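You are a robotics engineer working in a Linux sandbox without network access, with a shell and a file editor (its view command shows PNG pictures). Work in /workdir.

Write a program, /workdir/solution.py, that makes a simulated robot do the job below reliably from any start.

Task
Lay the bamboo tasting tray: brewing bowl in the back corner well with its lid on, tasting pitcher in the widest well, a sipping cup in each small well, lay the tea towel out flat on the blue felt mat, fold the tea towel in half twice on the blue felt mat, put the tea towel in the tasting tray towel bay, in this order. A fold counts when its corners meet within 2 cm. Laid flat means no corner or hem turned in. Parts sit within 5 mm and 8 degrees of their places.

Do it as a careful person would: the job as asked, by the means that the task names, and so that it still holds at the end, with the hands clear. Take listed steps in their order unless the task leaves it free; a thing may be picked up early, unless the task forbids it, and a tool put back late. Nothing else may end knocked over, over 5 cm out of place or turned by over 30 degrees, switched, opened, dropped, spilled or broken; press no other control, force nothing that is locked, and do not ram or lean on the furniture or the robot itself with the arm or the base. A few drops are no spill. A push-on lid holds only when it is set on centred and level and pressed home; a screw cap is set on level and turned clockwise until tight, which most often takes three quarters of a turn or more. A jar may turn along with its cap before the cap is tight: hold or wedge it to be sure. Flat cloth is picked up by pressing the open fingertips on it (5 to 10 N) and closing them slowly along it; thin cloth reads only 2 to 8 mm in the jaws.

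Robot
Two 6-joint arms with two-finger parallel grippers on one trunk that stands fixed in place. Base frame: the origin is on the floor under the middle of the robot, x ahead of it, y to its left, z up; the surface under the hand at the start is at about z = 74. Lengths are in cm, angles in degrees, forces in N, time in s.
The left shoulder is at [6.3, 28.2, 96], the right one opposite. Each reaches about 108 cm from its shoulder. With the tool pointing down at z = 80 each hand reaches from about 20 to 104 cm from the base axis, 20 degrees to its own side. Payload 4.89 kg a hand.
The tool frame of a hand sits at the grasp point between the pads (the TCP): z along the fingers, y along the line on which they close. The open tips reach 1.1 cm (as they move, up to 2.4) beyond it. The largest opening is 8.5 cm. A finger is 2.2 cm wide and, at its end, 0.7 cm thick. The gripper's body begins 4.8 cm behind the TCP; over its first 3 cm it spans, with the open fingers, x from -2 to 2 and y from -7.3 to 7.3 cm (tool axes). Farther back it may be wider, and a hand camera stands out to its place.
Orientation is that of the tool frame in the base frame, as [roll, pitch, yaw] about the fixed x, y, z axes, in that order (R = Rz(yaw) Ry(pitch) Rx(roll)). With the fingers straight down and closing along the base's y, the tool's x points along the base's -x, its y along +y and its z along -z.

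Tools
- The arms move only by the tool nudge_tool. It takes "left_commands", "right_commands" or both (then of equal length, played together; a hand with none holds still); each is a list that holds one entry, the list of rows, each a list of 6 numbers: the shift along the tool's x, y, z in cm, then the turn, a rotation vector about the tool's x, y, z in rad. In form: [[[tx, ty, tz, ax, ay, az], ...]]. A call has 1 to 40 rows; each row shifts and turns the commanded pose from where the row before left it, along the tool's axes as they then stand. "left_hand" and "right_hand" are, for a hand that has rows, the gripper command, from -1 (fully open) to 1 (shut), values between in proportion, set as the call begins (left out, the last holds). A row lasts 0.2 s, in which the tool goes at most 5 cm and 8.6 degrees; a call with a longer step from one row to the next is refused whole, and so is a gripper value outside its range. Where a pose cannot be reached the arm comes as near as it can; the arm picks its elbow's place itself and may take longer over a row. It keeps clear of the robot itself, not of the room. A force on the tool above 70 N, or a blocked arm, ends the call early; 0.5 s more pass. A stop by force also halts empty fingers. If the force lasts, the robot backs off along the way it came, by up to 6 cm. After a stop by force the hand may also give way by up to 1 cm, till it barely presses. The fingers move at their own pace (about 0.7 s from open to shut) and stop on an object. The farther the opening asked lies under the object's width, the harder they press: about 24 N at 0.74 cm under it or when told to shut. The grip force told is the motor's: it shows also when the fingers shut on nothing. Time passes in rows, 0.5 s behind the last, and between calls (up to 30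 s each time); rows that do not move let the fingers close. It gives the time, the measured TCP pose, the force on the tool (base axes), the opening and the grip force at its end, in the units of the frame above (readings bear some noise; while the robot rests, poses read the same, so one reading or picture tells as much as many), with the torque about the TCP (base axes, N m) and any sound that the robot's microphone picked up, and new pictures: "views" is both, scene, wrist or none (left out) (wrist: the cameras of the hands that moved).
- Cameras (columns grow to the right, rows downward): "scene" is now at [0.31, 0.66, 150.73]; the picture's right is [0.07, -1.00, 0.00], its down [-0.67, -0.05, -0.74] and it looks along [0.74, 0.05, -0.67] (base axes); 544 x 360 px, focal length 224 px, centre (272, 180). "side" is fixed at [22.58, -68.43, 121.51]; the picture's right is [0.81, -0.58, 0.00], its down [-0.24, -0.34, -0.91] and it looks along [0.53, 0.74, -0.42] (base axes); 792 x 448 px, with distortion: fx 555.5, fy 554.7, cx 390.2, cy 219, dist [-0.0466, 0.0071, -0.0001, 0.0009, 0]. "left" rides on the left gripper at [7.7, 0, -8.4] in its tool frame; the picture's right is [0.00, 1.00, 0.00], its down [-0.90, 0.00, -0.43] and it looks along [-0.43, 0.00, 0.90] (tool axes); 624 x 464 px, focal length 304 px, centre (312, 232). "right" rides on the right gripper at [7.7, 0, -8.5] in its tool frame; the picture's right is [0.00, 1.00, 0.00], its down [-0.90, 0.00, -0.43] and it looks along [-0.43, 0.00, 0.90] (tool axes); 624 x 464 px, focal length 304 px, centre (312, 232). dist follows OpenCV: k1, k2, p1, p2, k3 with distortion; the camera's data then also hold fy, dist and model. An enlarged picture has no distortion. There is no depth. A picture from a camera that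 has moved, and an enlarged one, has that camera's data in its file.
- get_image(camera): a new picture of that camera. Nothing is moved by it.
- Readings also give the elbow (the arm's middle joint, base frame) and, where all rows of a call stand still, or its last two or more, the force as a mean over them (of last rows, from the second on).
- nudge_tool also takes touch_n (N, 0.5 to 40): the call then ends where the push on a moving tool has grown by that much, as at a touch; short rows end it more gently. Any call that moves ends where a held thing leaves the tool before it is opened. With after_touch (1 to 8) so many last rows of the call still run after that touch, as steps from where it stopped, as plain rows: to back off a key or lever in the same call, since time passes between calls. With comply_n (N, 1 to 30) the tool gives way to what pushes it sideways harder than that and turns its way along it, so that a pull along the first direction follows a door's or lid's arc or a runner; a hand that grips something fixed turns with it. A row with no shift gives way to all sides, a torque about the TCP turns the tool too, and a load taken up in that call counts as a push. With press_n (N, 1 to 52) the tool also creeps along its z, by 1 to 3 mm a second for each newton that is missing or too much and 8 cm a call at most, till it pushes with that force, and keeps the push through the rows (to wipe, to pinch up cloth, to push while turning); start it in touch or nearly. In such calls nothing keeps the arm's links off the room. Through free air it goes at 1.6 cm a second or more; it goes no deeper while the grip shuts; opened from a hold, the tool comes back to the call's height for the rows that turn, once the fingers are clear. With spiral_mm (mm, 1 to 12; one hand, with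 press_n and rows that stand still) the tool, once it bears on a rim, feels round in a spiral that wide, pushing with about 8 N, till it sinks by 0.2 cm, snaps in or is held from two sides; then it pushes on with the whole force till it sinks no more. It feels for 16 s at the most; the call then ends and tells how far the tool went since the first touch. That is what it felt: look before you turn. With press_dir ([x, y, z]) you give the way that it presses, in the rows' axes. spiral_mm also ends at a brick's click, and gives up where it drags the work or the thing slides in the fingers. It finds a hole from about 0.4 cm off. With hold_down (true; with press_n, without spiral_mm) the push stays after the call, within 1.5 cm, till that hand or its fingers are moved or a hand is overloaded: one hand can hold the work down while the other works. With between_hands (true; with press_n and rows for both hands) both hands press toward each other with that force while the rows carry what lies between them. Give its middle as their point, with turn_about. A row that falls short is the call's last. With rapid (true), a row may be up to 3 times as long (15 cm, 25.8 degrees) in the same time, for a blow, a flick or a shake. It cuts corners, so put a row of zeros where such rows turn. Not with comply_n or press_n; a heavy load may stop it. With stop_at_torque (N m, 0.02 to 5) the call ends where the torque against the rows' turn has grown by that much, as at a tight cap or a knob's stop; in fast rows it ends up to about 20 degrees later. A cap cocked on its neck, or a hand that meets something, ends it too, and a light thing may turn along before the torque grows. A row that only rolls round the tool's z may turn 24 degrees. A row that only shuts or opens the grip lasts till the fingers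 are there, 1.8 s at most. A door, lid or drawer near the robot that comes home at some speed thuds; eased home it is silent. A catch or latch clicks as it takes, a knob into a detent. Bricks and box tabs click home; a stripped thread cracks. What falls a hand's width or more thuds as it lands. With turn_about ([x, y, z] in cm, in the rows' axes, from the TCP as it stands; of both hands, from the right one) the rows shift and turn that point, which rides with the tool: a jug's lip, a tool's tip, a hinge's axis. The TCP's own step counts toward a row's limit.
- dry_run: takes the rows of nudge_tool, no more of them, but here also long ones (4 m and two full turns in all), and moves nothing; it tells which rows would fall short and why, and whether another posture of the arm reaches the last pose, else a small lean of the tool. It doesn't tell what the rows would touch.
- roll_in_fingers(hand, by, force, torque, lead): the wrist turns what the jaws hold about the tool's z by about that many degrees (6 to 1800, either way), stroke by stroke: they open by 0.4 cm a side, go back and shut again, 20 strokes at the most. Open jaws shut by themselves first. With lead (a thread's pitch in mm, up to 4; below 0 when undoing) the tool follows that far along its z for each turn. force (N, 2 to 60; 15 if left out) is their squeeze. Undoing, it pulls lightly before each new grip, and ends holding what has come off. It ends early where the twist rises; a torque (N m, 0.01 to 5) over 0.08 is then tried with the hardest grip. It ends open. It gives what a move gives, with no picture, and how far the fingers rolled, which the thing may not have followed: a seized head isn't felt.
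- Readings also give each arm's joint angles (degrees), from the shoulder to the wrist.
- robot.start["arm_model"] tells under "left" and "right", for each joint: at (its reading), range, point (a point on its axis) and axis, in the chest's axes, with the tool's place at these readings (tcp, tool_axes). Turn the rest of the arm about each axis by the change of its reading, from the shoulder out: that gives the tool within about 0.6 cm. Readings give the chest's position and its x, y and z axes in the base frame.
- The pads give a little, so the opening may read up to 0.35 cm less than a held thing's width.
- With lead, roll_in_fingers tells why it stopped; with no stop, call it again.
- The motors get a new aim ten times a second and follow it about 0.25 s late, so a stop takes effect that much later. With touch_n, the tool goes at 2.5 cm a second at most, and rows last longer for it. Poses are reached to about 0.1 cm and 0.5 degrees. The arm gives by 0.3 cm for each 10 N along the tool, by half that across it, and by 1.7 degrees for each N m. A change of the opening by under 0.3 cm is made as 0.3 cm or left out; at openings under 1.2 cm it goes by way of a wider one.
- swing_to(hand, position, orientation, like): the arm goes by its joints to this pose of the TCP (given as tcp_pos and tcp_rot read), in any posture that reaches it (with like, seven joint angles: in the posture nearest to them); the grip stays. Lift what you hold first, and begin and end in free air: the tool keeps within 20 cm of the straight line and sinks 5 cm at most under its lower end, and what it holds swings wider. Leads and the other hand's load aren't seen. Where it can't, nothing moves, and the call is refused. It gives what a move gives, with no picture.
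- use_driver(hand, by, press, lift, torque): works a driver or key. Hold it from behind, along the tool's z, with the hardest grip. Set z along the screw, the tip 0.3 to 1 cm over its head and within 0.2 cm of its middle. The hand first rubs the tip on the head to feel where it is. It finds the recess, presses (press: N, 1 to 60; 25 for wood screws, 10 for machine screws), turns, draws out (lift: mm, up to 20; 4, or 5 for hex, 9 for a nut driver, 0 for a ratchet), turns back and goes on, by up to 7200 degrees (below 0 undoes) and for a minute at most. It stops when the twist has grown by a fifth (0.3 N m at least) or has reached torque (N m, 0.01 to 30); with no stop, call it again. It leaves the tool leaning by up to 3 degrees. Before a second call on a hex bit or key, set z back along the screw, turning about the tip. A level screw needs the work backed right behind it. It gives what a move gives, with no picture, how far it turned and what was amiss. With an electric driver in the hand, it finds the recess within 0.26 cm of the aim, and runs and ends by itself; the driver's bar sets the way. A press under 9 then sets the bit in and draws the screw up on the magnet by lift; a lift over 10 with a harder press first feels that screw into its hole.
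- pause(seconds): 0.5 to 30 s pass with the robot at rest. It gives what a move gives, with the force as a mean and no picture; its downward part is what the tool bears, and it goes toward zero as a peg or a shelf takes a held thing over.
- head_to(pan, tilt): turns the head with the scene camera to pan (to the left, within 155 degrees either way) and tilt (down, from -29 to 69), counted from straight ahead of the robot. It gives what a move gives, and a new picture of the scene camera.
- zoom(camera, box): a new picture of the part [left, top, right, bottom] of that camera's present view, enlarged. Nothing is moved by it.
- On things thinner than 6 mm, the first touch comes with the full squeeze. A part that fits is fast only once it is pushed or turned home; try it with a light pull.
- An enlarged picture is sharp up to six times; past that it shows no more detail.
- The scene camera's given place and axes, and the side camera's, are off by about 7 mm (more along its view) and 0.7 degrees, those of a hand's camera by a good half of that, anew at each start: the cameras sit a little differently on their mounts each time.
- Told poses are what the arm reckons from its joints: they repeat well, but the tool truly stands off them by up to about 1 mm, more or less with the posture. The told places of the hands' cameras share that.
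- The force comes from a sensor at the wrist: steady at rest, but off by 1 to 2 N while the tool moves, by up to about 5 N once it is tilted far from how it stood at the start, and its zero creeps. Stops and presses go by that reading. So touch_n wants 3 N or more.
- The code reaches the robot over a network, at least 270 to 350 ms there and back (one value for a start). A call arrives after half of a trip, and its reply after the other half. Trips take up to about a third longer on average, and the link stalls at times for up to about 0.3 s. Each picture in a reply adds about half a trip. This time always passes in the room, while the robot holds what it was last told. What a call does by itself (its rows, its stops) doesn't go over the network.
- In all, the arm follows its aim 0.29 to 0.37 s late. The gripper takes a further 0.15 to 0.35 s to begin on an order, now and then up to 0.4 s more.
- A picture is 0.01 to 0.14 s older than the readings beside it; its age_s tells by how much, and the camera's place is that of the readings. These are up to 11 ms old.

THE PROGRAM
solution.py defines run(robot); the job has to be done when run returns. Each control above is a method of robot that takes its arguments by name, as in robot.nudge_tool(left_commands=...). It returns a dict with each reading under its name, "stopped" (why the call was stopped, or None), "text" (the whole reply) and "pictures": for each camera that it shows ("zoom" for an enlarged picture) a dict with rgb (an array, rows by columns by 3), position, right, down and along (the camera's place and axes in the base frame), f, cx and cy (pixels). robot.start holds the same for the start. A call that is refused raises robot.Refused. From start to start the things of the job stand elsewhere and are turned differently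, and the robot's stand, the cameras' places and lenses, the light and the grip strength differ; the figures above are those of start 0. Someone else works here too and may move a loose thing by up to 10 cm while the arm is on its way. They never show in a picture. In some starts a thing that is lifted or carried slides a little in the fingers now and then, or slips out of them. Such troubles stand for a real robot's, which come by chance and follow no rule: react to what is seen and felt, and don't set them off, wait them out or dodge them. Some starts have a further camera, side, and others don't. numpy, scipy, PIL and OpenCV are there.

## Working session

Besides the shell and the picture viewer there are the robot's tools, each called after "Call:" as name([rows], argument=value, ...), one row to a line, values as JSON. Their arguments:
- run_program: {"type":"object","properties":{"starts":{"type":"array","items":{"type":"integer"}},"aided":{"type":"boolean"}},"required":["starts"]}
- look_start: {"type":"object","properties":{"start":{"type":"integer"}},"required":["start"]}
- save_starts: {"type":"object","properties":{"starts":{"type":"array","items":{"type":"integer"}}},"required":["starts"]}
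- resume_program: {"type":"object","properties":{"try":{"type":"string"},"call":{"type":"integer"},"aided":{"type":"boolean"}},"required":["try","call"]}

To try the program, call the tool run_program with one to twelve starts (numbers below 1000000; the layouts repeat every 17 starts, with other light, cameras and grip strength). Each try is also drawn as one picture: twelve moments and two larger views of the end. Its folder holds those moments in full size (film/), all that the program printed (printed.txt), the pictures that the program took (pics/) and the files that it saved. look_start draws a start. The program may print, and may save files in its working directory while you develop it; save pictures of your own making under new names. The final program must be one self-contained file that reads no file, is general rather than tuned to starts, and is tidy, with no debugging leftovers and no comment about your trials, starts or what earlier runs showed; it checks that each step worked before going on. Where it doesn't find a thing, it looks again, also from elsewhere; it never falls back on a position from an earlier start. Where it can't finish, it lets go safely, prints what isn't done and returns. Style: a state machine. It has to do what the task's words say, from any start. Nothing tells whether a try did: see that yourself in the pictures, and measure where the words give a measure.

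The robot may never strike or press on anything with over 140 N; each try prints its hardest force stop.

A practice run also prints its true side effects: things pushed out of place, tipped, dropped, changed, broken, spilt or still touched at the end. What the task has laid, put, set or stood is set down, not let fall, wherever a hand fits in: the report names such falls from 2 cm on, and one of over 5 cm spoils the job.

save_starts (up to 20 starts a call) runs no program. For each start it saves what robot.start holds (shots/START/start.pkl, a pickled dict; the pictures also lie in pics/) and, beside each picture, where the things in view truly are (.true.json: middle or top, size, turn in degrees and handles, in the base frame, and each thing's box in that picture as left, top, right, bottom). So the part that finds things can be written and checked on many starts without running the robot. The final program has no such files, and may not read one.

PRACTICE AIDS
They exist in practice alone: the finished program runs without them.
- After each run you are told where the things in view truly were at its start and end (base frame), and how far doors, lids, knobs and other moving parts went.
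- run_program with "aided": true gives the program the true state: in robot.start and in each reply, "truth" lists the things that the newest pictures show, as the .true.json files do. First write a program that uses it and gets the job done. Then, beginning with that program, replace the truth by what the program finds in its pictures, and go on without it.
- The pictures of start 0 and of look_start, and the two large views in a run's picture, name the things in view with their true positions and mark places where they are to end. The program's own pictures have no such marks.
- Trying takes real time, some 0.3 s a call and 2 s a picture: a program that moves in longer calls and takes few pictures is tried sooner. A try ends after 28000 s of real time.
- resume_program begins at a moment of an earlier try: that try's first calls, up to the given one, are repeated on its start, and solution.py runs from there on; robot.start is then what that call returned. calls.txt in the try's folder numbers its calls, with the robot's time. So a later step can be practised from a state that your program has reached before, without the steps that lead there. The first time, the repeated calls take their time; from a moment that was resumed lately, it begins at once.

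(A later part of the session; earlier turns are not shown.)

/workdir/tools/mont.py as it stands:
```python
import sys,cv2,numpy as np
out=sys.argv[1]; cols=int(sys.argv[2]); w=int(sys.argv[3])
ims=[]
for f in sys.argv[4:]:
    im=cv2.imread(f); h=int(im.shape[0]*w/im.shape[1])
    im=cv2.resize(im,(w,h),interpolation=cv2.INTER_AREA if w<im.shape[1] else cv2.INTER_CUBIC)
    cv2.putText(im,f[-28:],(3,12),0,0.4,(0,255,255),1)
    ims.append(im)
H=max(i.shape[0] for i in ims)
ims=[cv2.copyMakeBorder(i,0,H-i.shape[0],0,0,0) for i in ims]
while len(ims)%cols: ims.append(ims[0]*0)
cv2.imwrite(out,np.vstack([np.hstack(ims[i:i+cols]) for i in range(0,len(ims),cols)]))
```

Call:
run_program(starts=[0,1,2,3,4,5,6,7,8,9,10,11], aided=true)

```text
start 0: the program ran to its end; ended at 204 s after 92 calls; force stops 0; side effects: none; picture: runs/022_start0/film.png
truly, at the start (base frame, cm): bamboo tasting tray middle [73.7, 30.3, 75.1], turned -91.0 degrees; brewing bowl middle [91.9, 48.8, 76.4], turned -7.0 degrees; tasting pitcher middle [90.9, 25.2, 76.4], turned -3.0 degrees; sipping cup middle [91.5, 16.2, 75.4], turned 2.0 degrees; sipping cup middle [104.1, 18.1, 75.4], turned -13.0 degrees; brewing bowl lid middle [96.8, 34.3, 75.3], turned 4.0 degrees; tea towel middle [77.4, -31.9, 75.4], its own corners [[80.0, -33.5, 74.1], [85.5, -37.3, 74.1], [72.6, -39.1, 74.1], [66.9, -22.2, 74.7]], 37% lying open; blue felt mat top [81.0, -5.5, 74.4], turned -90.0 degrees; tasting tray towel bay top [73.6, 23.5, 74.6], turned -91.0 degrees; bamboo size sign middle [74.0, -56.0, 80.9], turned -85.0 degrees
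truly, at the end (base frame, cm): bamboo tasting tray middle [73.7, 30.3, 75.1], turned -91.0 degrees; brewing bowl middle [91.9, 48.8, 76.4], turned -7.0 degrees; tasting pitcher middle [90.9, 25.2, 76.4], turned -3.0 degrees; sipping cup middle [91.5, 16.2, 75.4], turned 2.0 degrees; sipping cup middle [104.1, 18.1, 75.4], turned -13.0 degrees; brewing bowl lid middle [96.8, 34.3, 75.3], turned 4.0 degrees; tea towel middle [74.0, 24.6, 75.3], its own corners [[80.7, 17.7, 75.2], [83.5, 21.9, 75.1], [77.0, 14.9, 74.7], [78.9, 17.1, 74.9]], 30% lying open; blue felt mat top [81.0, -5.5, 74.4], turned -90.0 degrees; tasting tray towel bay top [73.6, 23.5, 74.6], turned -91.0 degrees

start 1: the program ran to its end; ended at 232 s after 101 calls; force stops 0; side effects: none; picture: runs/022_start1/film.png
truly, at the start (base frame, cm): bamboo tasting tray middle [72.2, 36.6, 75.1], turned -86.0 degrees; brewing bowl middle [93.8, 48.5, 76.4], turned 17.0 degrees; tasting pitcher middle [94.2, 27.5, 76.4], turned -7.0 degrees; sipping cup middle [89.0, 16.7, 75.4], turned 9.0 degrees; sipping cup middle [104.8, 15.4, 75.4], turned -21.0 degrees; brewing bowl lid middle [96.0, 35.7, 75.3], turned 3.0 degrees; tea towel middle [77.4, -31.9, 75.4], its own corners [[80.0, -33.5, 74.1], [85.5, -37.3, 74.1], [72.6, -39.1, 74.1], [66.9, -22.2, 74.7]], 37% lying open; blue felt mat top [81.0, -5.5, 74.4], turned -90.0 degrees; tasting tray towel bay top [72.7, 29.8, 74.6], turned -86.0 degrees; bamboo size sign middle [74.0, -56.0, 80.9], turned -85.0 degrees; folded green t-shirt middle [74.3, -55.7, 77.1], turned -89.0 degrees; folded green t-shirt middle [75.4, -56.4, 75.0], turned -91.0 degrees
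truly, at the end (base frame, cm): bamboo tasting tray middle [72.2, 36.6, 75.1], turned -86.0 degrees; brewing bowl middle [93.8, 48.5, 76.4], turned 17.0 degrees; tasting pitcher middle [94.2, 27.5, 76.4], turned -7.0 degrees; sipping cup middle [89.0, 16.7, 75.4], turned 9.0 degrees; sipping cup middle [104.8, 15.4, 75.4], turned -21.0 degrees; brewing bowl lid middle [96.0, 35.7, 75.3], turned 3.0 degrees; tea towel middle [74.9, 28.9, 76.5], its own corners [[83.8, 22.6, 76.8], [83.9, 22.5, 77.2], [78.0, 23.9, 74.7], [74.7, 26.3, 75.2]], 21% lying open; blue felt mat top [81.0, -5.5, 74.4], turned -90.0 degrees; tasting tray towel bay top [72.7, 29.8, 74.6], turned -86.0 degrees

start 2: the program ran to its end; ended at 281 s after 132 calls; force stops 0; side effects: none; picture: runs/022_start2/film.png
truly, at the start (base frame, cm): bamboo tasting tray middle [74.0, 32.7, 75.1], turned -86.0 degrees; brewing bowl middle [93.2, 45.3, 76.4], turned 11.0 degrees; tasting pitcher middle [94.6, 27.7, 76.4], turned -10.0 degrees; sipping cup middle [90.8, 19.5, 75.4], turned -14.0 degrees; sipping cup middle [101.0, 17.4, 75.4], turned 21.0 degrees; brewing bowl lid middle [96.8, 35.9, 75.3], turned 2.0 degrees; tea towel middle [77.4, -31.9, 75.4], its own corners [[80.0, -33.5, 74.1], [85.5, -37.3, 74.1], [72.6, -39.1, 74.1], [66.9, -22.2, 74.7]], 37% lying open; blue felt mat top [81.0, -5.5, 74.4], turned -90.0 degrees; tasting tray towel bay top [74.4, 25.9, 74.6], turned -86.0 degrees
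truly, at the end (base frame, cm): bamboo tasting tray middle [74.0, 32.7, 75.1], turned -86.0 degrees; brewing bowl middle [93.2, 45.3, 76.4], turned 11.0 degrees; tasting pitcher middle [94.6, 27.7, 76.4], turned -10.0 degrees; sipping cup middle [90.8, 19.5, 75.4], turned -14.0 degrees; sipping cup middle [101.0, 17.4, 75.4], turned 21.0 degrees; brewing bowl lid middle [96.8, 35.9, 75.3], turned 2.0 degrees; tea towel middle [73.8, 25.7, 75.7], its own corners [[77.1, 17.8, 75.4], [79.1, 20.4, 75.1], [84.2, 20.5, 74.7], [78.5, 19.3, 74.7]], 28% lying open; blue felt mat top [81.0, -5.5, 74.4], turned -90.0 degrees; tasting tray towel bay top [74.4, 25.9, 74.6], turned -86.0 degrees

start 3: the program ran to its end; ended at 208 s after 92 calls; force stops 0; side effects: none; picture: runs/022_start3/film.png
truly, at the start (base frame, cm): bamboo tasting tray middle [72.8, 36.4, 75.1], turned -96.0 degrees; brewing bowl middle [94.2, 49.5, 76.4], turned -22.0 degrees; tasting pitcher middle [92.6, 27.2, 76.4], turned -4.0 degrees; sipping cup middle [91.0, 15.9, 75.4], turned 3.0 degrees; sipping cup middle [103.6, 7.7, 75.4], turned -34.0 degrees; brewing bowl lid middle [95.3, 38.0, 75.3], turned -14.0 degrees; tea towel middle [77.4, -31.9, 75.4], its own corners [[80.0, -33.5, 74.1], [85.5, -37.3, 74.1], [72.6, -39.1, 74.1], [66.9, -22.2, 74.7]], 37% lying open; blue felt mat top [81.0, -5.5, 74.4], turned -90.0 degrees; tasting tray towel bay top [72.1, 29.6, 74.6], turned -96.0 degrees; bamboo size sign middle [74.0, -56.0, 80.9], turned -85.0 degrees; folded green t-shirt middle [74.3, -55.7, 77.1], turned -89.0 degrees; folded green t-shirt middle [75.4, -56.4, 75.0], turned -91.0 degrees
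truly, at the end (base frame, cm): bamboo tasting tray middle [72.8, 36.4, 75.1], turned -96.0 degrees; brewing bowl middle [94.2, 49.5, 76.4], turned -22.0 degrees; tasting pitcher middle [92.6, 27.2, 76.4], turned -4.0 degrees; sipping cup middle [91.0, 15.9, 75.4], turned 3.0 degrees; sipping cup middle [103.6, 7.7, 75.4], turned -34.0 degrees; brewing bowl lid middle [95.3, 38.0, 75.3], turned -14.0 degrees; tea towel middle [72.7, 31.2, 75.9], its own corners [[81.4, 27.2, 74.7], [80.2, 28.2, 75.4], [74.8, 22.6, 74.7], [77.8, 30.1, 74.7]], 27% lying open; blue felt mat top [81.0, -5.5, 74.4], turned -90.0 degrees; tasting tray towel bay top [72.1, 29.6, 74.6], turned -96.0 degrees

start 4: the program ran to its end; ended at 210 s after 94 calls; force stops 0; side effects: none; picture: runs/022_start4/film.png
truly, at the start (base frame, cm): bamboo tasting tray middle [71.6, 35.5, 75.1], turned -88.0 degrees; brewing bowl middle [101.4, 36.8, 76.4], turned -3.0 degrees; tasting pitcher middle [87.8, 26.3, 76.4], turned 12.0 degrees; sipping cup middle [91.0, 16.3, 75.4], turned 5.0 degrees; sipping cup middle [96.4, 24.9, 75.4], turned -22.0 degrees; brewing bowl lid middle [91.4, 40.0, 75.3], turned 3.0 degrees; tea towel middle [77.4, -31.9, 75.4], its own corners [[80.0, -33.5, 74.1], [85.5, -37.3, 74.1], [72.6, -39.1, 74.1], [66.9, -22.2, 74.7]], 37% lying open; blue felt mat top [81.0, -5.5, 74.4], turned -90.0 degrees; tasting tray towel bay top [71.8, 28.7, 74.6], turned -88.0 degrees; bamboo size sign middle [74.0, -56.0, 80.9], turned -85.0 degrees; folded green t-shirt middle [74.3, -55.7, 77.1], turned -89.0 degrees; folded green t-shirt middle [75.4, -56.4, 75.0], turned -91.0 degrees
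truly, at the end (base frame, cm): bamboo tasting tray middle [71.6, 35.5, 75.1], turned -88.0 degrees; brewing bowl middle [101.4, 36.8, 76.4], turned -3.0 degrees; tasting pitcher middle [87.8, 26.3, 76.4], turned 12.0 degrees; sipping cup middle [91.0, 16.3, 75.4], turned 5.0 degrees; sipping cup middle [96.4, 24.9, 75.4], turned -22.0 degrees; brewing bowl lid middle [91.4, 40.0, 75.3], turned 3.0 degrees; tea towel middle [72.1, 29.5, 75.5], its own corners [[79.7, 24.8, 74.8], [82.1, 29.1, 76.4], [76.6, 21.5, 74.7], [78.5, 24.3, 74.8]], 29% lying open; blue felt mat top [81.0, -5.5, 74.4], turned -90.0 degrees; tasting tray towel bay top [71.8, 28.7, 74.6], turned -88.0 degrees

start 5: the program ran to its end; ended at 267 s after 116 calls; force stops 0; side effects: none; picture: runs/022_start5/film.png
truly, at the start (base frame, cm): bamboo tasting tray middle [73.3, 36.4, 75.1], turned -94.0 degrees; brewing bowl middle [97.3, 47.7, 76.4], turned 16.0 degrees; tasting pitcher middle [94.0, 28.0, 76.4], turned 0.0 degrees; sipping cup middle [91.6, 17.1, 75.4], turned 4.0 degrees; sipping cup middle [100.4, 19.0, 75.4], turned 5.0 degrees; brewing bowl lid middle [97.5, 35.9, 75.3], turned 3.0 degrees; tea towel middle [77.4, -31.9, 75.4], its own corners [[80.0, -33.5, 74.1], [85.5, -37.3, 74.1], [72.6, -39.1, 74.1], [66.9, -22.2, 74.7]], 37% lying open; blue felt mat top [81.0, -5.5, 74.4], turned -90.0 degrees; tasting tray towel bay top [72.8, 29.6, 74.6], turned -94.0 degrees
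truly, at the end (base frame, cm): bamboo tasting tray middle [73.3, 36.4, 75.1], turned -94.0 degrees; brewing bowl middle [97.3, 47.7, 76.4], turned 16.0 degrees; tasting pitcher middle [94.0, 28.0, 76.4], turned 0.0 degrees; sipping cup middle [91.6, 17.1, 75.4], turned 4.0 degrees; sipping cup middle [100.4, 19.0, 75.4], turned 5.0 degrees; brewing bowl lid middle [97.5, 35.9, 75.3], turned 3.0 degrees; tea towel middle [73.8, 29.6, 76.1], its own corners [[78.1, 20.8, 75.8], [81.8, 25.4, 74.7], [85.2, 32.6, 75.1], [80.1, 29.0, 75.5]], 27% lying open; blue felt mat top [81.0, -5.5, 74.4], turned -90.0 degrees; tasting tray towel bay top [72.8, 29.6, 74.6], turned -94.0 degrees

start 6: the program ran to its end; ended at 248 s after 114 calls; force stops 0; side effects: none; picture: runs/022_start6/film.png
truly, at the start (base frame, cm): bamboo tasting tray middle [72.8, 34.3, 75.1], turned -91.0 degrees; brewing bowl middle [97.0, 44.5, 76.4], turned -24.0 degrees; tasting pitcher middle [93.6, 26.7, 76.4], turned 4.0 degrees; sipping cup middle [89.1, 18.6, 75.4], turned -23.0 degrees; sipping cup middle [103.5, 18.4, 75.4], turned -5.0 degrees; brewing bowl lid middle [95.8, 35.2, 75.3], turned 4.0 degrees; tea towel middle [77.4, -31.9, 75.4], its own corners [[80.0, -33.5, 74.1], [85.5, -37.3, 74.1], [72.6, -39.1, 74.1], [66.9, -22.2, 74.7]], 37% lying open; blue felt mat top [81.0, -5.5, 74.4], turned -90.0 degrees; tasting tray towel bay top [72.6, 27.5, 74.6], turned -91.0 degrees; bamboo size sign middle [74.0, -56.0, 80.9], turned -85.0 degrees; folded green t-shirt middle [74.3, -55.7, 77.1], turned -89.0 degrees
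truly, at the end (base frame, cm): bamboo tasting tray middle [72.8, 34.3, 75.1], turned -91.0 degrees; brewing bowl middle [97.0, 44.5, 76.4], turned -24.0 degrees; tasting pitcher middle [93.6, 26.7, 76.4], turned 4.0 degrees; sipping cup middle [89.1, 18.6, 75.4], turned -23.0 degrees; sipping cup middle [103.5, 18.4, 75.4], turned -5.0 degrees; brewing bowl lid middle [95.8, 35.2, 75.3], turned 4.0 degrees; tea towel middle [72.3, 27.1, 75.3], its own corners [[79.7, 22.6, 74.9], [78.9, 20.1, 74.7], [78.7, 20.4, 75.1], [77.1, 20.3, 75.1]], 25% lying open; blue felt mat top [81.0, -5.5, 74.4], turned -90.0 degrees; tasting tray towel bay top [72.6, 27.5, 74.6], turned -91.0 degrees

start 7: the program ran to its end; ended at 209 s after 96 calls; force stops 0; side effects: none; picture: runs/022_start7/film.png
truly, at the start (base frame, cm): bamboo tasting tray middle [74.0, 35.4, 75.1], turned -88.0 degrees; brewing bowl middle [92.3, 44.0, 76.4], turned 4.0 degrees; tasting pitcher middle [91.5, 27.5, 76.4], turned -6.0 degrees; sipping cup middle [90.3, 15.4, 75.4], turned -2.0 degrees; sipping cup middle [104.9, 16.1, 75.4], turned 22.0 degrees; brewing bowl lid middle [94.0, 35.7, 75.3], turned -6.0 degrees; tea towel middle [77.4, -31.9, 75.4], its own corners [[80.0, -33.5, 74.1], [85.5, -37.3, 74.1], [72.6, -39.1, 74.1], [66.9, -22.2, 74.7]], 37% lying open; blue felt mat top [81.0, -5.5, 74.4], turned -90.0 degrees; tasting tray towel bay top [74.2, 28.6, 74.6], turned -88.0 degrees
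truly, at the end (base frame, cm): bamboo tasting tray middle [74.0, 35.4, 75.1], turned -88.0 degrees; brewing bowl middle [92.3, 44.0, 76.4], turned 4.0 degrees; tasting pitcher middle [91.5, 27.5, 76.4], turned -6.0 degrees; sipping cup middle [90.3, 15.4, 75.4], turned -2.0 degrees; sipping cup middle [104.9, 16.1, 75.4], turned 22.0 degrees; brewing bowl lid middle [94.0, 35.7, 75.3], turned -6.0 degrees; tea towel middle [72.6, 29.5, 75.7], its own corners [[79.4, 21.6, 74.7], [72.3, 19.8, 74.7], [71.7, 19.3, 74.8], [79.5, 31.9, 76.1]], 29% lying open; blue felt mat top [81.0, -5.5, 74.4], turned -90.0 degrees; tasting tray towel bay top [74.2, 28.6, 74.6], turned -88.0 degrees

start 8: the program ran to its end; ended at 195 s after 92 calls; force stops 0; side effects: none; picture: runs/022_start8/film.png
truly, at the start (base frame, cm): bamboo tasting tray middle [74.0, 32.0, 75.1], turned -90.0 degrees; brewing bowl middle [96.0, 47.1, 76.4], turned -3.0 degrees; tasting pitcher middle [91.9, 27.1, 76.4], turned -2.0 degrees; sipping cup middle [91.3, 14.8, 75.4], turned -3.0 degrees; sipping cup middle [100.4, 12.9, 75.4], turned 26.0 degrees; brewing bowl lid middle [92.5, 35.7, 75.3], turned 27.0 degrees; tea towel middle [77.4, -31.9, 75.4], its own corners [[80.0, -33.5, 74.1], [85.5, -37.3, 74.1], [72.6, -39.1, 74.1], [66.9, -22.2, 74.7]], 37% lying open; blue felt mat top [81.0, -5.5, 74.4], turned -90.0 degrees; tasting tray towel bay top [74.0, 25.2, 74.6], turned -90.0 degrees; bamboo size sign middle [74.0, -56.0, 80.9], turned -85.0 degrees; folded green t-shirt middle [74.3, -55.7, 77.1], turned -89.0 degrees; folded green t-shirt middle [75.4, -56.4, 75.0], turned -91.0 degrees
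truly, at the end (base frame, cm): bamboo tasting tray middle [74.0, 32.0, 75.1], turned -90.0 degrees; brewing bowl middle [96.0, 47.1, 76.4], turned -3.0 degrees; tasting pitcher middle [91.9, 27.1, 76.4], turned -2.0 degrees; sipping cup middle [91.3, 14.8, 75.4], turned -3.0 degrees; sipping cup middle [100.4, 12.9, 75.4], turned 26.0 degrees; brewing bowl lid middle [92.5, 35.7, 75.3], turned 27.0 degrees; tea towel middle [74.3, 25.0, 75.4], its own corners [[82.1, 20.8, 74.7], [82.0, 21.4, 76.1], [77.4, 16.2, 74.7], [80.5, 17.2, 74.7]], 28% lying open; blue felt mat top [81.0, -5.5, 74.4], turned -90.0 degrees; tasting tray towel bay top [74.0, 25.2, 74.6], turned -90.0 degrees

start 9: the program ran to its end; ended at 244 s after 115 calls; force stops 0; side effects: none; picture: runs/022_start9/film.png
truly, at the start (base frame, cm): bamboo tasting tray middle [74.6, 33.8, 75.1], turned -89.0 degrees; brewing bowl middle [97.5, 47.7, 76.4], turned -1.0 degrees; tasting pitcher middle [94.3, 27.3, 76.4], turned -4.0 degrees; sipping cup middle [91.3, 14.4, 75.4], turned -11.0 degrees; sipping cup middle [101.4, 19.7, 75.4], turned -2.0 degrees; brewing bowl lid middle [91.2, 39.7, 75.3], turned 1.0 degrees; tea towel middle [77.4, -31.9, 75.4], its own corners [[80.0, -33.5, 74.1], [85.5, -37.3, 74.1], [72.6, -39.1, 74.1], [66.9, -22.2, 74.7]], 37% lying open; blue felt mat top [81.0, -5.5, 74.4], turned -90.0 degrees; tasting tray towel bay top [74.7, 27.0, 74.6], turned -89.0 degrees
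truly, at the end (base frame, cm): bamboo tasting tray middle [74.6, 33.8, 75.1], turned -89.0 degrees; brewing bowl middle [97.5, 47.7, 76.4], turned -1.0 degrees; tasting pitcher middle [94.3, 27.3, 76.4], turned -4.0 degrees; sipping cup middle [91.3, 14.4, 75.4], turned -11.0 degrees; sipping cup middle [101.4, 19.7, 75.4], turned -2.0 degrees; brewing bowl lid middle [91.2, 39.7, 75.3], turned 1.0 degrees; tea towel middle [74.2, 27.3, 75.6], its own corners [[80.0, 20.5, 75.5], [81.7, 23.6, 74.7], [82.6, 22.8, 74.7], [81.6, 21.5, 74.9]], 26% lying open; blue felt mat top [81.0, -5.5, 74.4], turned -90.0 degrees; tasting tray towel bay top [74.7, 27.0, 74.6], turned -89.0 degrees

start 10: the program ran to its end; ended at 254 s after 114 calls; force stops 0; side effects: none; picture: runs/022_start10/film.png
truly, at the start (base frame, cm): bamboo tasting tray middle [72.3, 32.0, 75.1], turned -94.0 degrees; brewing bowl middle [94.5, 45.7, 76.4], turned 5.0 degrees; tasting pitcher middle [90.5, 24.4, 76.4], turned -9.0 degrees; sipping cup middle [89.6, 16.9, 75.4], turned -2.0 degrees; sipping cup middle [99.0, 15.8, 75.4], turned 11.0 degrees; brewing bowl lid middle [96.7, 35.4, 75.3], turned -15.0 degrees; tea towel middle [77.4, -31.9, 75.4], its own corners [[80.0, -33.5, 74.1], [85.5, -37.3, 74.1], [72.6, -39.1, 74.1], [66.9, -22.2, 74.7]], 37% lying open; blue felt mat top [81.0, -5.5, 74.4], turned -90.0 degrees; tasting tray towel bay top [71.8, 25.2, 74.6], turned -94.0 degrees
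truly, at the end (base frame, cm): bamboo tasting tray middle [72.3, 32.0, 75.1], turned -94.0 degrees; brewing bowl middle [94.5, 45.7, 76.4], turned 5.0 degrees; tasting pitcher middle [90.5, 24.4, 76.4], turned -9.0 degrees; sipping cup middle [89.6, 16.9, 75.4], turned -2.0 degrees; sipping cup middle [99.0, 15.8, 75.4], turned 11.0 degrees; brewing bowl lid middle [96.7, 35.4, 75.3], turned -15.0 degrees; tea towel middle [71.2, 25.7, 75.1], its own corners [[77.5, 18.0, 75.2], [78.0, 17.7, 75.4], [78.4, 21.3, 75.9], [76.9, 20.0, 75.6]], 28% lying open; blue felt mat top [81.0, -5.5, 74.4], turned -90.0 degrees; tasting tray towel bay top [71.8, 25.2, 74.6], turned -94.0 degrees

start 11: the program ran to its end; ended at 202 s after 94 calls; force stops 0; side effects: none; picture: runs/022_start11/film.png
truly, at the start (base frame, cm): bamboo tasting tray middle [73.4, 36.6, 75.1], turned -89.0 degrees; brewing bowl middle [98.4, 43.9, 76.4], turned 2.0 degrees; tasting pitcher middle [94.1, 27.2, 76.4], turned -5.0 degrees; sipping cup middle [90.1, 15.4, 75.4], turned -16.0 degrees; sipping cup middle [102.1, 9.8, 75.4], turned -13.0 degrees; brewing bowl lid middle [90.5, 35.5, 75.3], turned 1.0 degrees; tea towel middle [77.4, -31.9, 75.4], its own corners [[80.0, -33.5, 74.1], [85.5, -37.3, 74.1], [72.6, -39.1, 74.1], [66.9, -22.2, 74.7]], 37% lying open; blue felt mat top [81.0, -5.5, 74.4], turned -90.0 degrees; tasting tray towel bay top [73.6, 29.8, 74.6], turned -89.0 degrees; bamboo size sign middle [74.0, -56.0, 80.9], turned -85.0 degrees; folded green t-shirt middle [74.3, -55.7, 77.1], turned -89.0 degrees; folded green t-shirt middle [75.4, -56.4, 75.0], turned -91.0 degrees
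truly, at the end (base frame, cm): bamboo tasting tray middle [73.4, 36.6, 75.1], turned -89.0 degrees; brewing bowl middle [98.4, 43.9, 76.4], turned 2.0 degrees; tasting pitcher middle [94.1, 27.2, 76.4], turned -5.0 degrees; sipping cup middle [90.1, 15.4, 75.4], turned -16.0 degrees; sipping cup middle [102.1, 9.8, 75.4], turned -13.0 degrees; brewing bowl lid middle [90.5, 35.5, 75.3], turned 1.0 degrees; tea towel middle [72.7, 31.0, 75.9], its own corners [[82.2, 26.6, 74.7], [75.9, 22.1, 74.7], [74.9, 22.4, 74.7], [78.3, 27.5, 74.7]], 28% lying open; blue felt mat top [81.0, -5.5, 74.4], turned -90.0 degrees; tasting tray towel bay top [73.6, 29.8, 74.6], turned -89.0 degrees
```

```bash
cd /workdir; for s in 0 1 2 3 4 5 6 7 8 9 10 11; do echo == $s $(grep -E '^(VARIANT|CRASH|TROUBLE)' runs/022_start$s/log.txt); grep -E '^(GAPS[01])' runs/022_start$s/log.txt | tr -d "' " | cut -c1-140; done; python tools/mont.py out/m.png 6 300 $(for s in 0 1 2 3 4 5; do ls runs/022_start$s/v_*fold0.png; done; for s in 0 1 2 3 4 5; do ls runs/022_start$s/v_*fold1.png; done; for s in 6 7 8 9 10 11; do ls runs/022_start$s/v_*fold0.png; done; for s in 6 7 8 9 10 11; do ls runs/022_start$s/v_*fold1.png; done)
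```

```text
== 0 VARIANT 4.0 0 both
GAPS0{03:(1.2,1.3),12:(0.7,0.7)}
GAPS1{01:(4.6,4.6),02:(3.0,3.0),03:(2.7,2.7),12:(5.0,5.0),13:(5.7,5.7),23:(1.0,1.0)}
== 1 VARIANT 4.0 15 tent6
GAPS0{03:(0.5,0.6),12:(0.6,0.6)}
GAPS1{01:(0.2,0.2),02:(4.5,4.9),03:(6.2,6.2),12:(4.7,5.0),13:(6.4,6.4),23:(2.0,2.2)}
== 2 VARIANT 4.0 28 tent9
GAPS0{03:(0.7,1.6),12:(0.1,0.2)}
GAPS1{01:(3.9,3.9),02:(4.4,4.4),03:(1.7,1.7),12:(0.6,1.0),13:(2.9,3.0),23:(3.3,3.3)}
== 3 VARIANT 4.0 0 one
GAPS0{03:(0.5,0.5),12:(0.7,0.7)}
GAPS1{03:(0.9,0.9),12:(0.4,0.5),23:(8.6,8.6)}
== 4 VARIANT 4.0 15 both
GAPS0{03:(0.7,0.7),12:(0.7,0.7)}
GAPS1{01:(0.5,0.5),02:(3.5,3.5),03:(3.3,3.3),12:(3.4,3.4),13:(3.3,3.3),23:(0.6,0.6)}
== 5 VARIANT 4.0 28 tent6
GAPS0{01:(0.2,0.2),23:(0.1,0.1)}
GAPS1{01:(2.7,2.7),02:(4.7,4.7),03:(1.0,1.1),12:(2.0,2.0),13:(1.7,1.7),23:(3.6,3.7)}
== 6 VARIANT 5.5 0 tent9
GAPS0{01:(0.4,0.4),23:(1.2,1.2)}
GAPS1{01:(2.3,2.3),02:(2.2,2.3),03:(0.5,0.6),12:(0.7,0.7),13:(1.8,1.9),23:(1.7,1.9)}
== 7 VARIANT 5.5 15 one
GAPS0{03:(1.8,1.9),12:(0.8,0.8)}
GAPS1{01:(6.8,6.8),02:(7.0,7.0),03:(2.3,2.3),12:(0.2,0.2)}
== 8 VARIANT 5.5 28 both
GAPS0{03:(0.4,0.4),12:(0.4,0.4)}
GAPS1{01:(3.4,3.4),02:(3.8,3.8),03:(4.1,4.1),12:(0.4,0.4),13:(1.0,1.0),23:(0.9,0.9)}
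== 9 VARIANT 5.5 0 tent6
GAPS0{01:(1.9,1.9),23:(5.0,5.0)}
GAPS1{01:(2.9,2.9),02:(4.2,4.2),03:(0.7,0.7),12:(2.4,2.4),13:(3.1,3.1),23:(4.0,4.0)}
== 10 VARIANT 5.5 15 tent9
GAPS0{01:(0.4,0.4),23:(0.9,1.0)}
GAPS1{01:(1.1,1.3),02:(2.5,2.9),03:(0.7,2.4),12:(1.5,1.7),13:(0.4,1.7),23:(1.9,2.1)}
== 11 VARIANT 5.5 28 one
GAPS0{03:(1.2,1.3),12:(0.5,0.6)}
GAPS1{01:(7.2,7.2),02:(7.9,7.9),03:(2.5,2.5),12:(0.8,0.8),13:(4.7,4.7),23:(5.4,5.4)}
```

View /workdir/out/m.png

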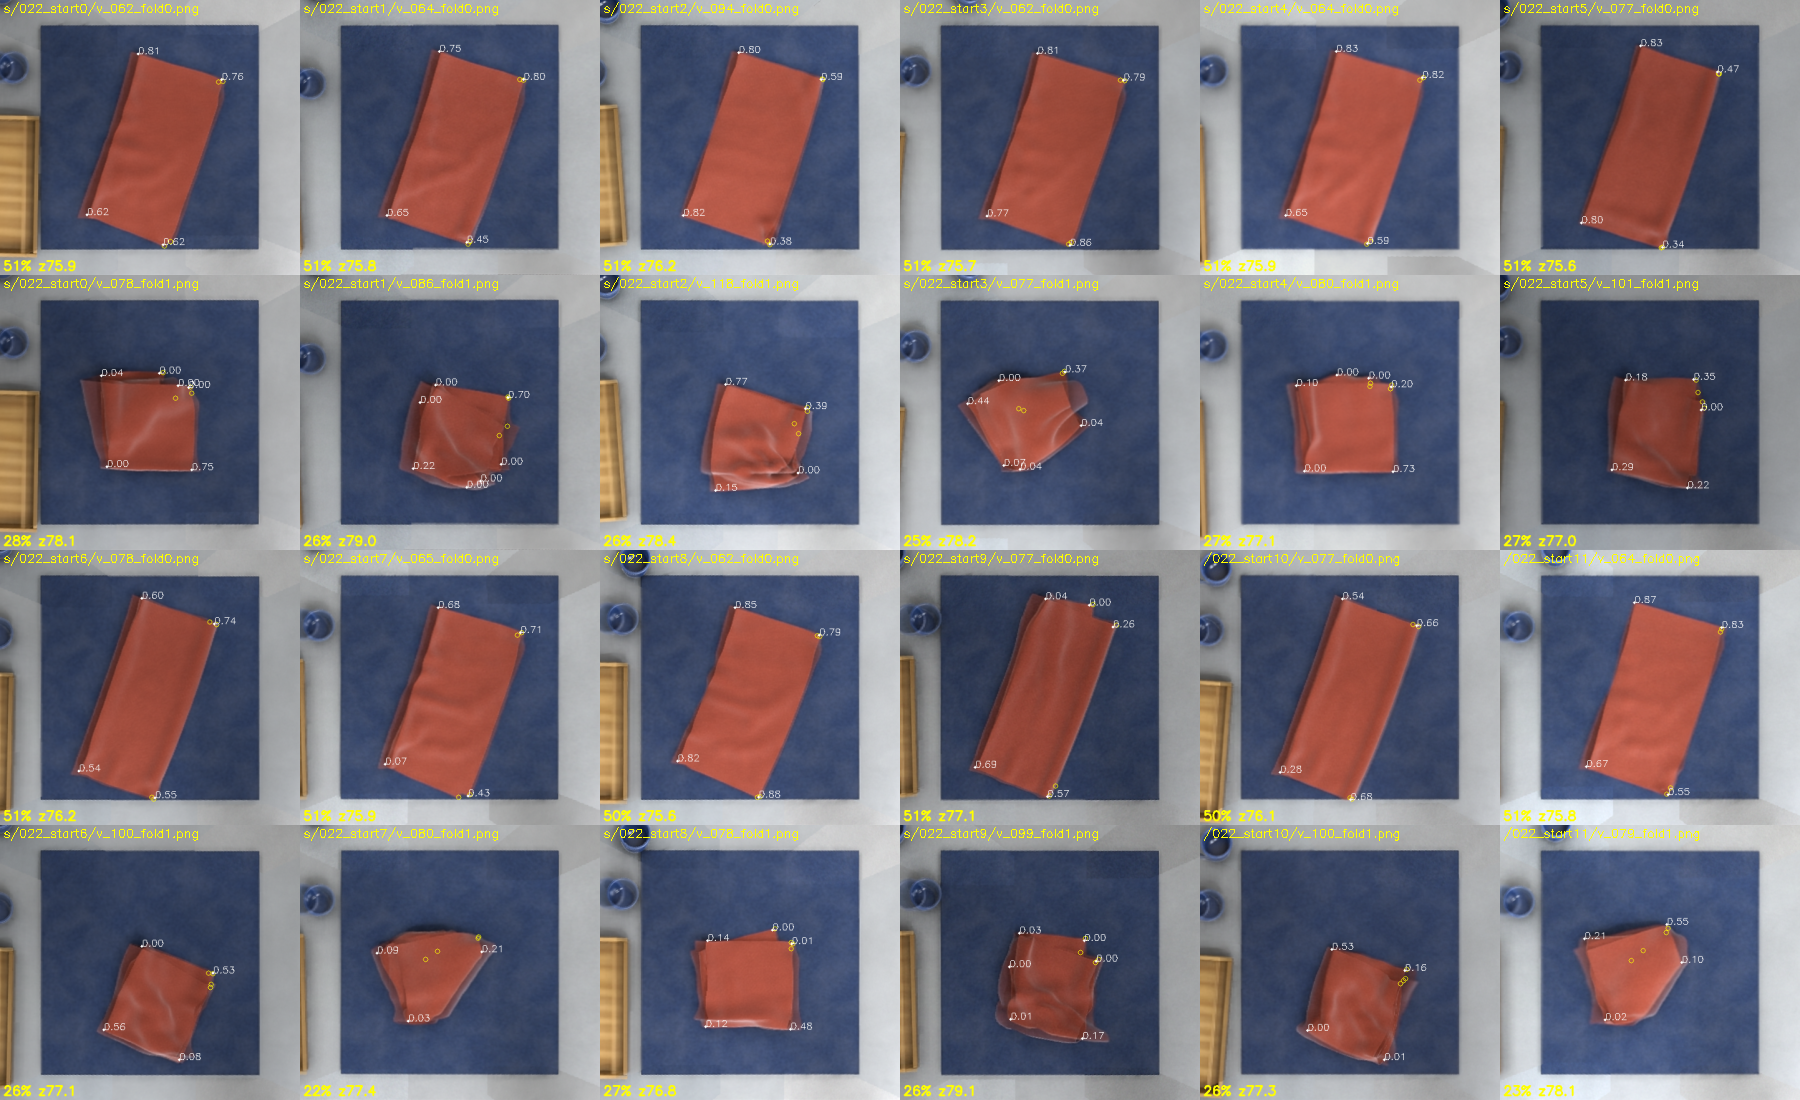

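```bash
cd /workdir; ls runs/022_start6/s_*; python tools/mont.py out/m.png 5 380 $(for s in 1 5 6 10; do ls runs/022_start$s/s_*tent*.png runs/022_start$s/s_*f1*.png;  ls runs/022_start$s/v_*fold1.png; done); for s in 1 5 6 10 4; do grep -E '^(GRAB|TENT|HANG|LAID)' runs/022_start$s/log.txt | sed -n '4,7p' | cut -c1-200; done
```

```text
runs/022_start6/s_071_f0hang.png
runs/022_start6/s_073_f0laid.png
runs/022_start6/s_086_tent.png
runs/022_start6/s_091_tent2.png
runs/022_start6/s_093_f1hang.png
runs/022_start6/s_095_f1laid.png
runs/022_start6/s_107_bayhang.png
runs/022_start6/s_109_baylaid.png
TENT [[64.9, -6.9, 74.5], [89.9, -15.4, 74.5], [87.7, -14.8, 74.7], [67.6, -7.7, 74.9]]
GRAB [(0.19, 20.6), (0.43, 20.6)] {'left': array([80.89, -1.41, 80.43]), 'right': array([78.32, -9.28, 75.11])}
HANG [[87.5, -14.2, 76.5], [90.1, -13.7, 76.0], [91.1, -14.5, 81.6], [88.5, -13.6, 81.2]] 91.6 [array([89.7 , -0.72, 88.1 ]), array([ 89.73, -10.24,  87.45])]
LAID [[83.1, -15.0, 74.6], [83.3, -14.8, 74.7], [78.5, -14.8, 76.4], [77.1, -13.4, 75.5]] {'01': (0.3, 0.3), '02': (4.6, 4.9), '03': (6.2, 6.3), '12': (4.8, 5.1), '13': (6.4, 6.4), '23': (2.0, 2.2)} [
TENT [[65.9, -5.2, 74.7], [65.2, -5.3, 74.5], [90.8, -13.7, 74.5], [90.7, -13.5, 74.7]]
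GRAB [(0.24, 31.0), (0.4, 30.5)] {'left': array([81.01, -0.85, 80.28]), 'right': array([78.55, -8.74, 75.14])}
HANG [[88.1, -13.8, 78.0], [88.2, -13.2, 76.2], [88.8, -12.5, 74.5], [90.9, -13.1, 77.7]] 91.4 [array([89.82, -0.73, 88.15]), array([ 89.7 , -10.17,  87.64])]
LAID [[81.6, -14.1, 74.8], [84.1, -13.1, 74.5], [86.2, -12.9, 74.5], [82.6, -13.9, 75.0]] {'01': (2.7, 2.7), '02': (4.8, 4.8), '03': (1.0, 1.0), '12': (2.1, 2.1), '13': (1.7, 1.8), '23': (3.7, 3.8)} [
TENT [[69.1, -4.8, 74.7], [68.4, -4.9, 74.5], [87.9, -11.9, 74.5], [86.9, -12.3, 74.5]]
GRAB [(0.32, 42.4), (1.45, 33.2)] {'left': array([80.79, -0.37, 83.05]), 'right': array([78.87, -6.73, 74.92])}
HANG [[87.0, -14.9, 82.3], [87.7, -15.2, 80.4], [89.1, -15.7, 80.4], [92.4, -13.9, 82.7]] 93.5 [array([89.02, -0.44, 87.32]), array([ 89.  , -10.47,  86.84])]
LAID [[77.1, -15.1, 74.9], [79.2, -14.8, 74.7], [79.1, -15.4, 74.7], [76.9, -14.9, 75.1]] {'01': (2.1, 2.1), '02': (2.0, 2.0), '03': (0.3, 0.3), '12': (0.6, 0.6), '13': (2.3, 2.3), '23': (2.3, 2.3)} [
TENT [[69.3, -5.6, 74.7], [68.7, -5.7, 74.5], [87.5, -11.6, 74.7], [86.9, -11.8, 74.6]]
GRAB [(0.32, 42.7), (0.65, 29.1)] {'left': array([80.6 , -0.93, 83.31]), 'right': array([78.48, -7.08, 74.96])}
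HANG [[86.1, -13.9, 82.4], [86.5, -14.3, 81.0], [90.5, -13.5, 79.8], [91.8, -12.8, 81.9]] 93.4 [array([88.88, -0.56, 87.53]), array([ 88.81, -10.65,  86.88])]
LAID [[77.4, -13.7, 74.8], [77.9, -14.3, 75.9], [79.7, -14.1, 76.6], [77.8, -11.9, 78.5]] {'01': (0.8, 1.3), '02': (2.3, 2.9), '03': (1.8, 4.1), '12': (1.8, 1.9), '13': (2.4, 3.5), '23': (2.9, 3.5)} [
GRAB [(0.31, 23.6), (0.25, 23.7)] {'left': array([81.16, -0.73, 75.01]), 'right': array([ 77.59, -11.65,  75.01])}
HANG [[84.9, -8.6, 74.5], [85.7, -8.7, 74.5], [89.9, -12.3, 75.9], [87.7, -11.7, 75.7]] 89.6 [array([89.74,  0.2 , 88.09]), array([ 89.74, -11.04,  88.04])]
LAID [[85.2, -8.6, 74.5], [85.7, -8.7, 74.5], [85.4, -12.1, 74.9], [84.8, -11.9, 74.8]] {'01': (0.5, 0.5), '02': (3.5, 3.5), '03': (3.3, 3.3), '12': (3.4, 3.4), '13': (3.3, 3.3), '23': (0.6, 0.6)} [ar
GRAB [(0.31, 23.7), (0.71, 24.1)]
```

View /workdir/out/m.png

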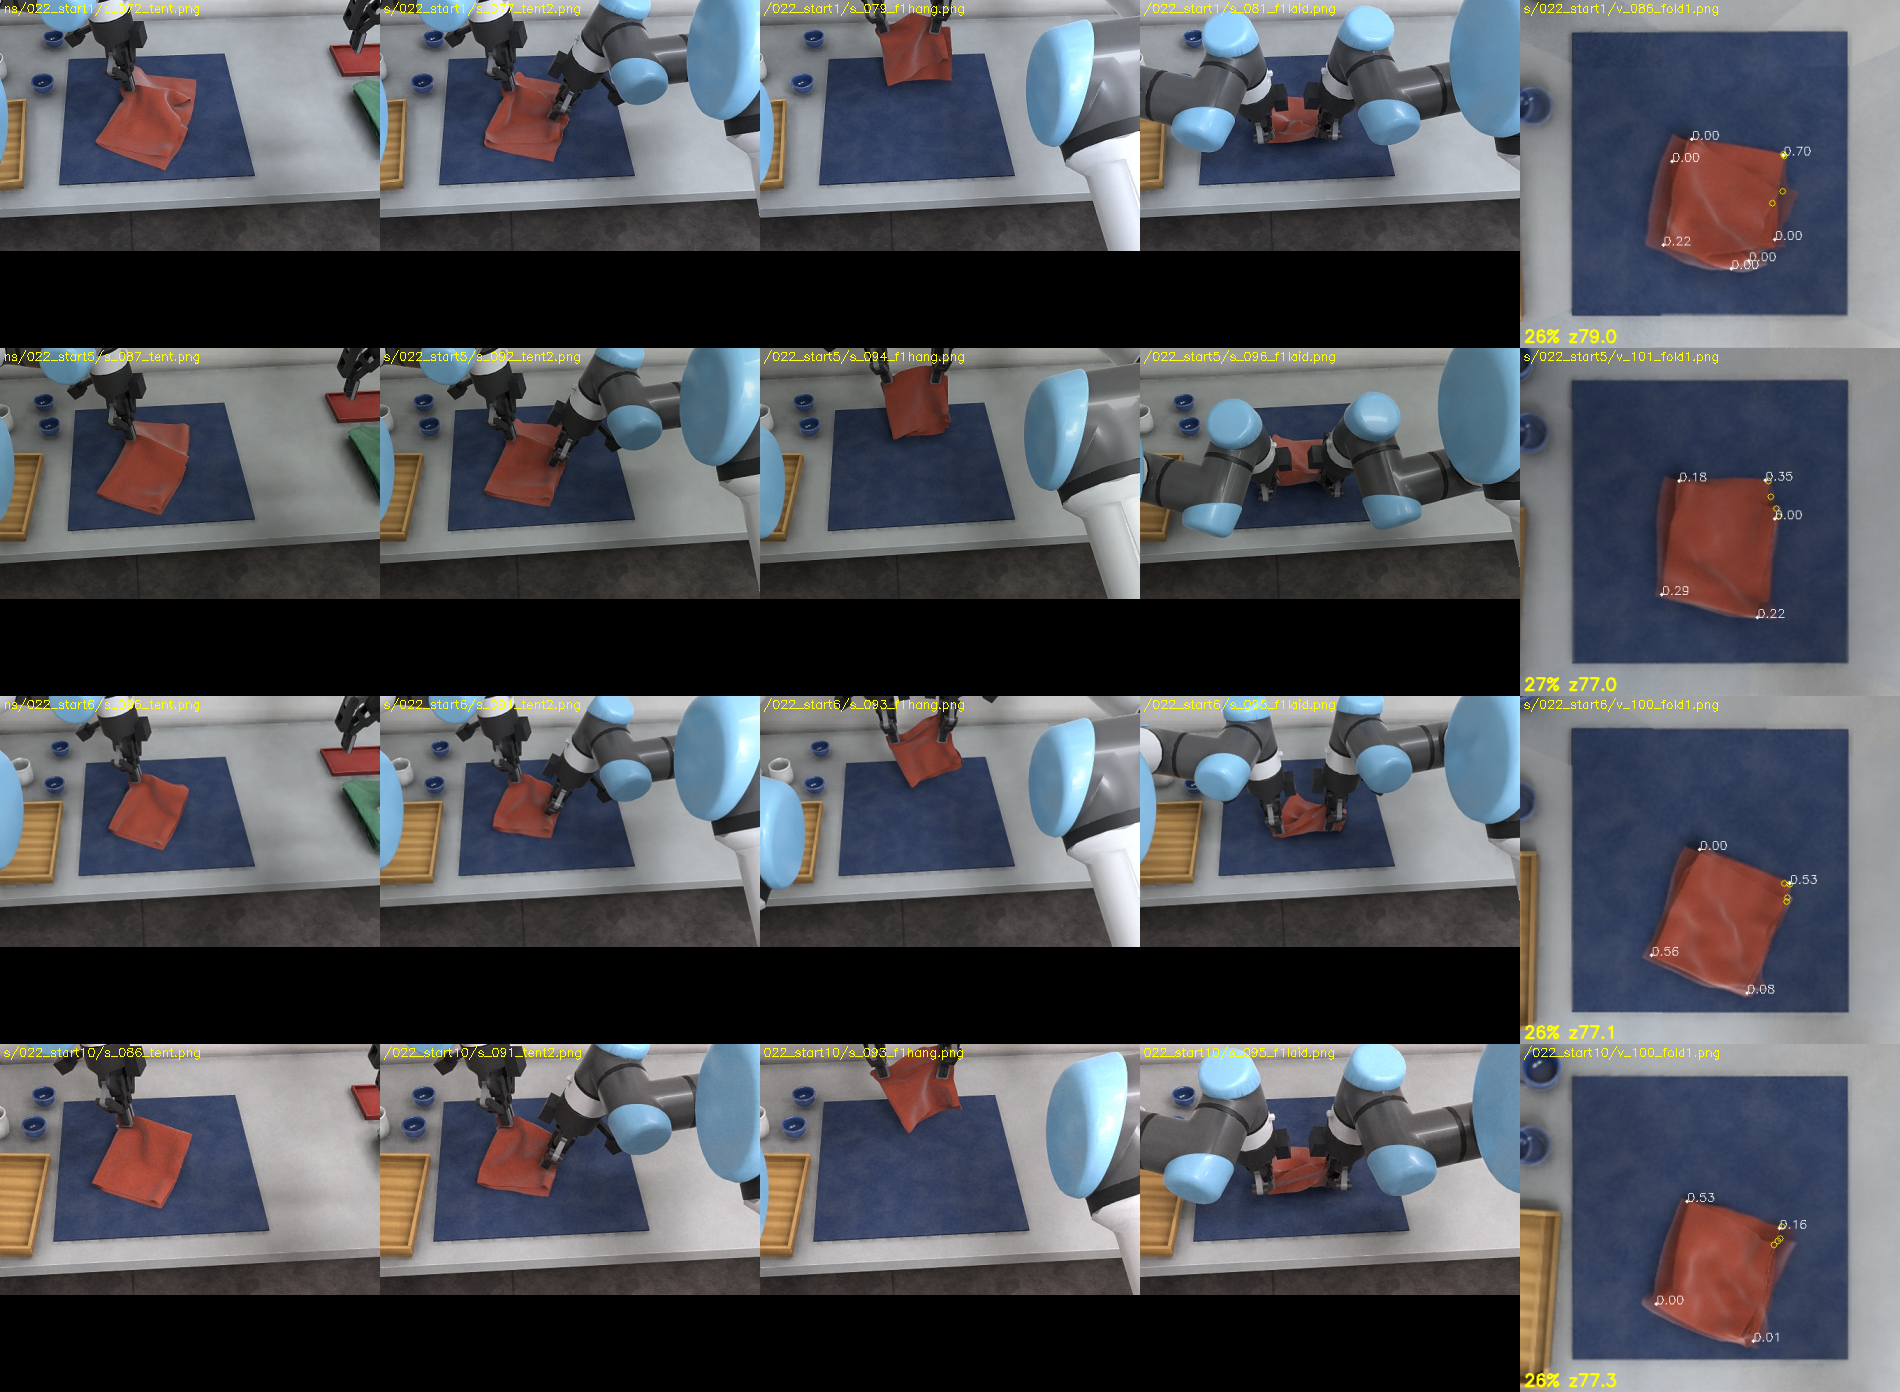

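```bash
cd /workdir; for s in 1 5 9 6; do n=$(grep -B2 -m1 '^TENT' runs/022_start$s/log.txt | grep -o '\[[0-9]* pic right' | grep -o '[0-9]*'); echo $s $n; ls runs/022_start$s/pics | grep right.png | tr '\n' ' '; echo; done; python tools/mont.py out/m.png 3 620 $(for s in 1 5 9; do ls runs/022_start$s/s_*_tent.png; done; for s in 1 5 9; do ls runs/022_start$s/pics/*_right.png | tail -n 3 | head -n 1; done; for s in 0 4 8; do ls runs/022_start$s/s_*f1hang.png; done)
```

```text
1 74
000_right.png 004_right.png 007_right.png 010_right.png 012_right.png 015_right.png 033_right.png 061_right.png 081_right.png 095_right.png 109_right.png 127_right.png 
5 89
000_right.png 005_right.png 007_right.png 010_right.png 012_right.png 015_right.png 033_right.png 058_right.png 078_right.png 098_right.png 113_right.png 127_right.png 144_right.png 
9 87
000_right.png 004_right.png 007_right.png 010_right.png 012_right.png 015_right.png 033_right.png 058_right.png 077_right.png 097_right.png 109_right.png 123_right.png 142_right.png 
6 88
000_right.png 004_right.png 007_right.png 010_right.png 012_right.png 015_right.png 033_right.png 058_right.png 079_right.png 099_right.png 111_right.png 125_right.png 142_right.png 
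```

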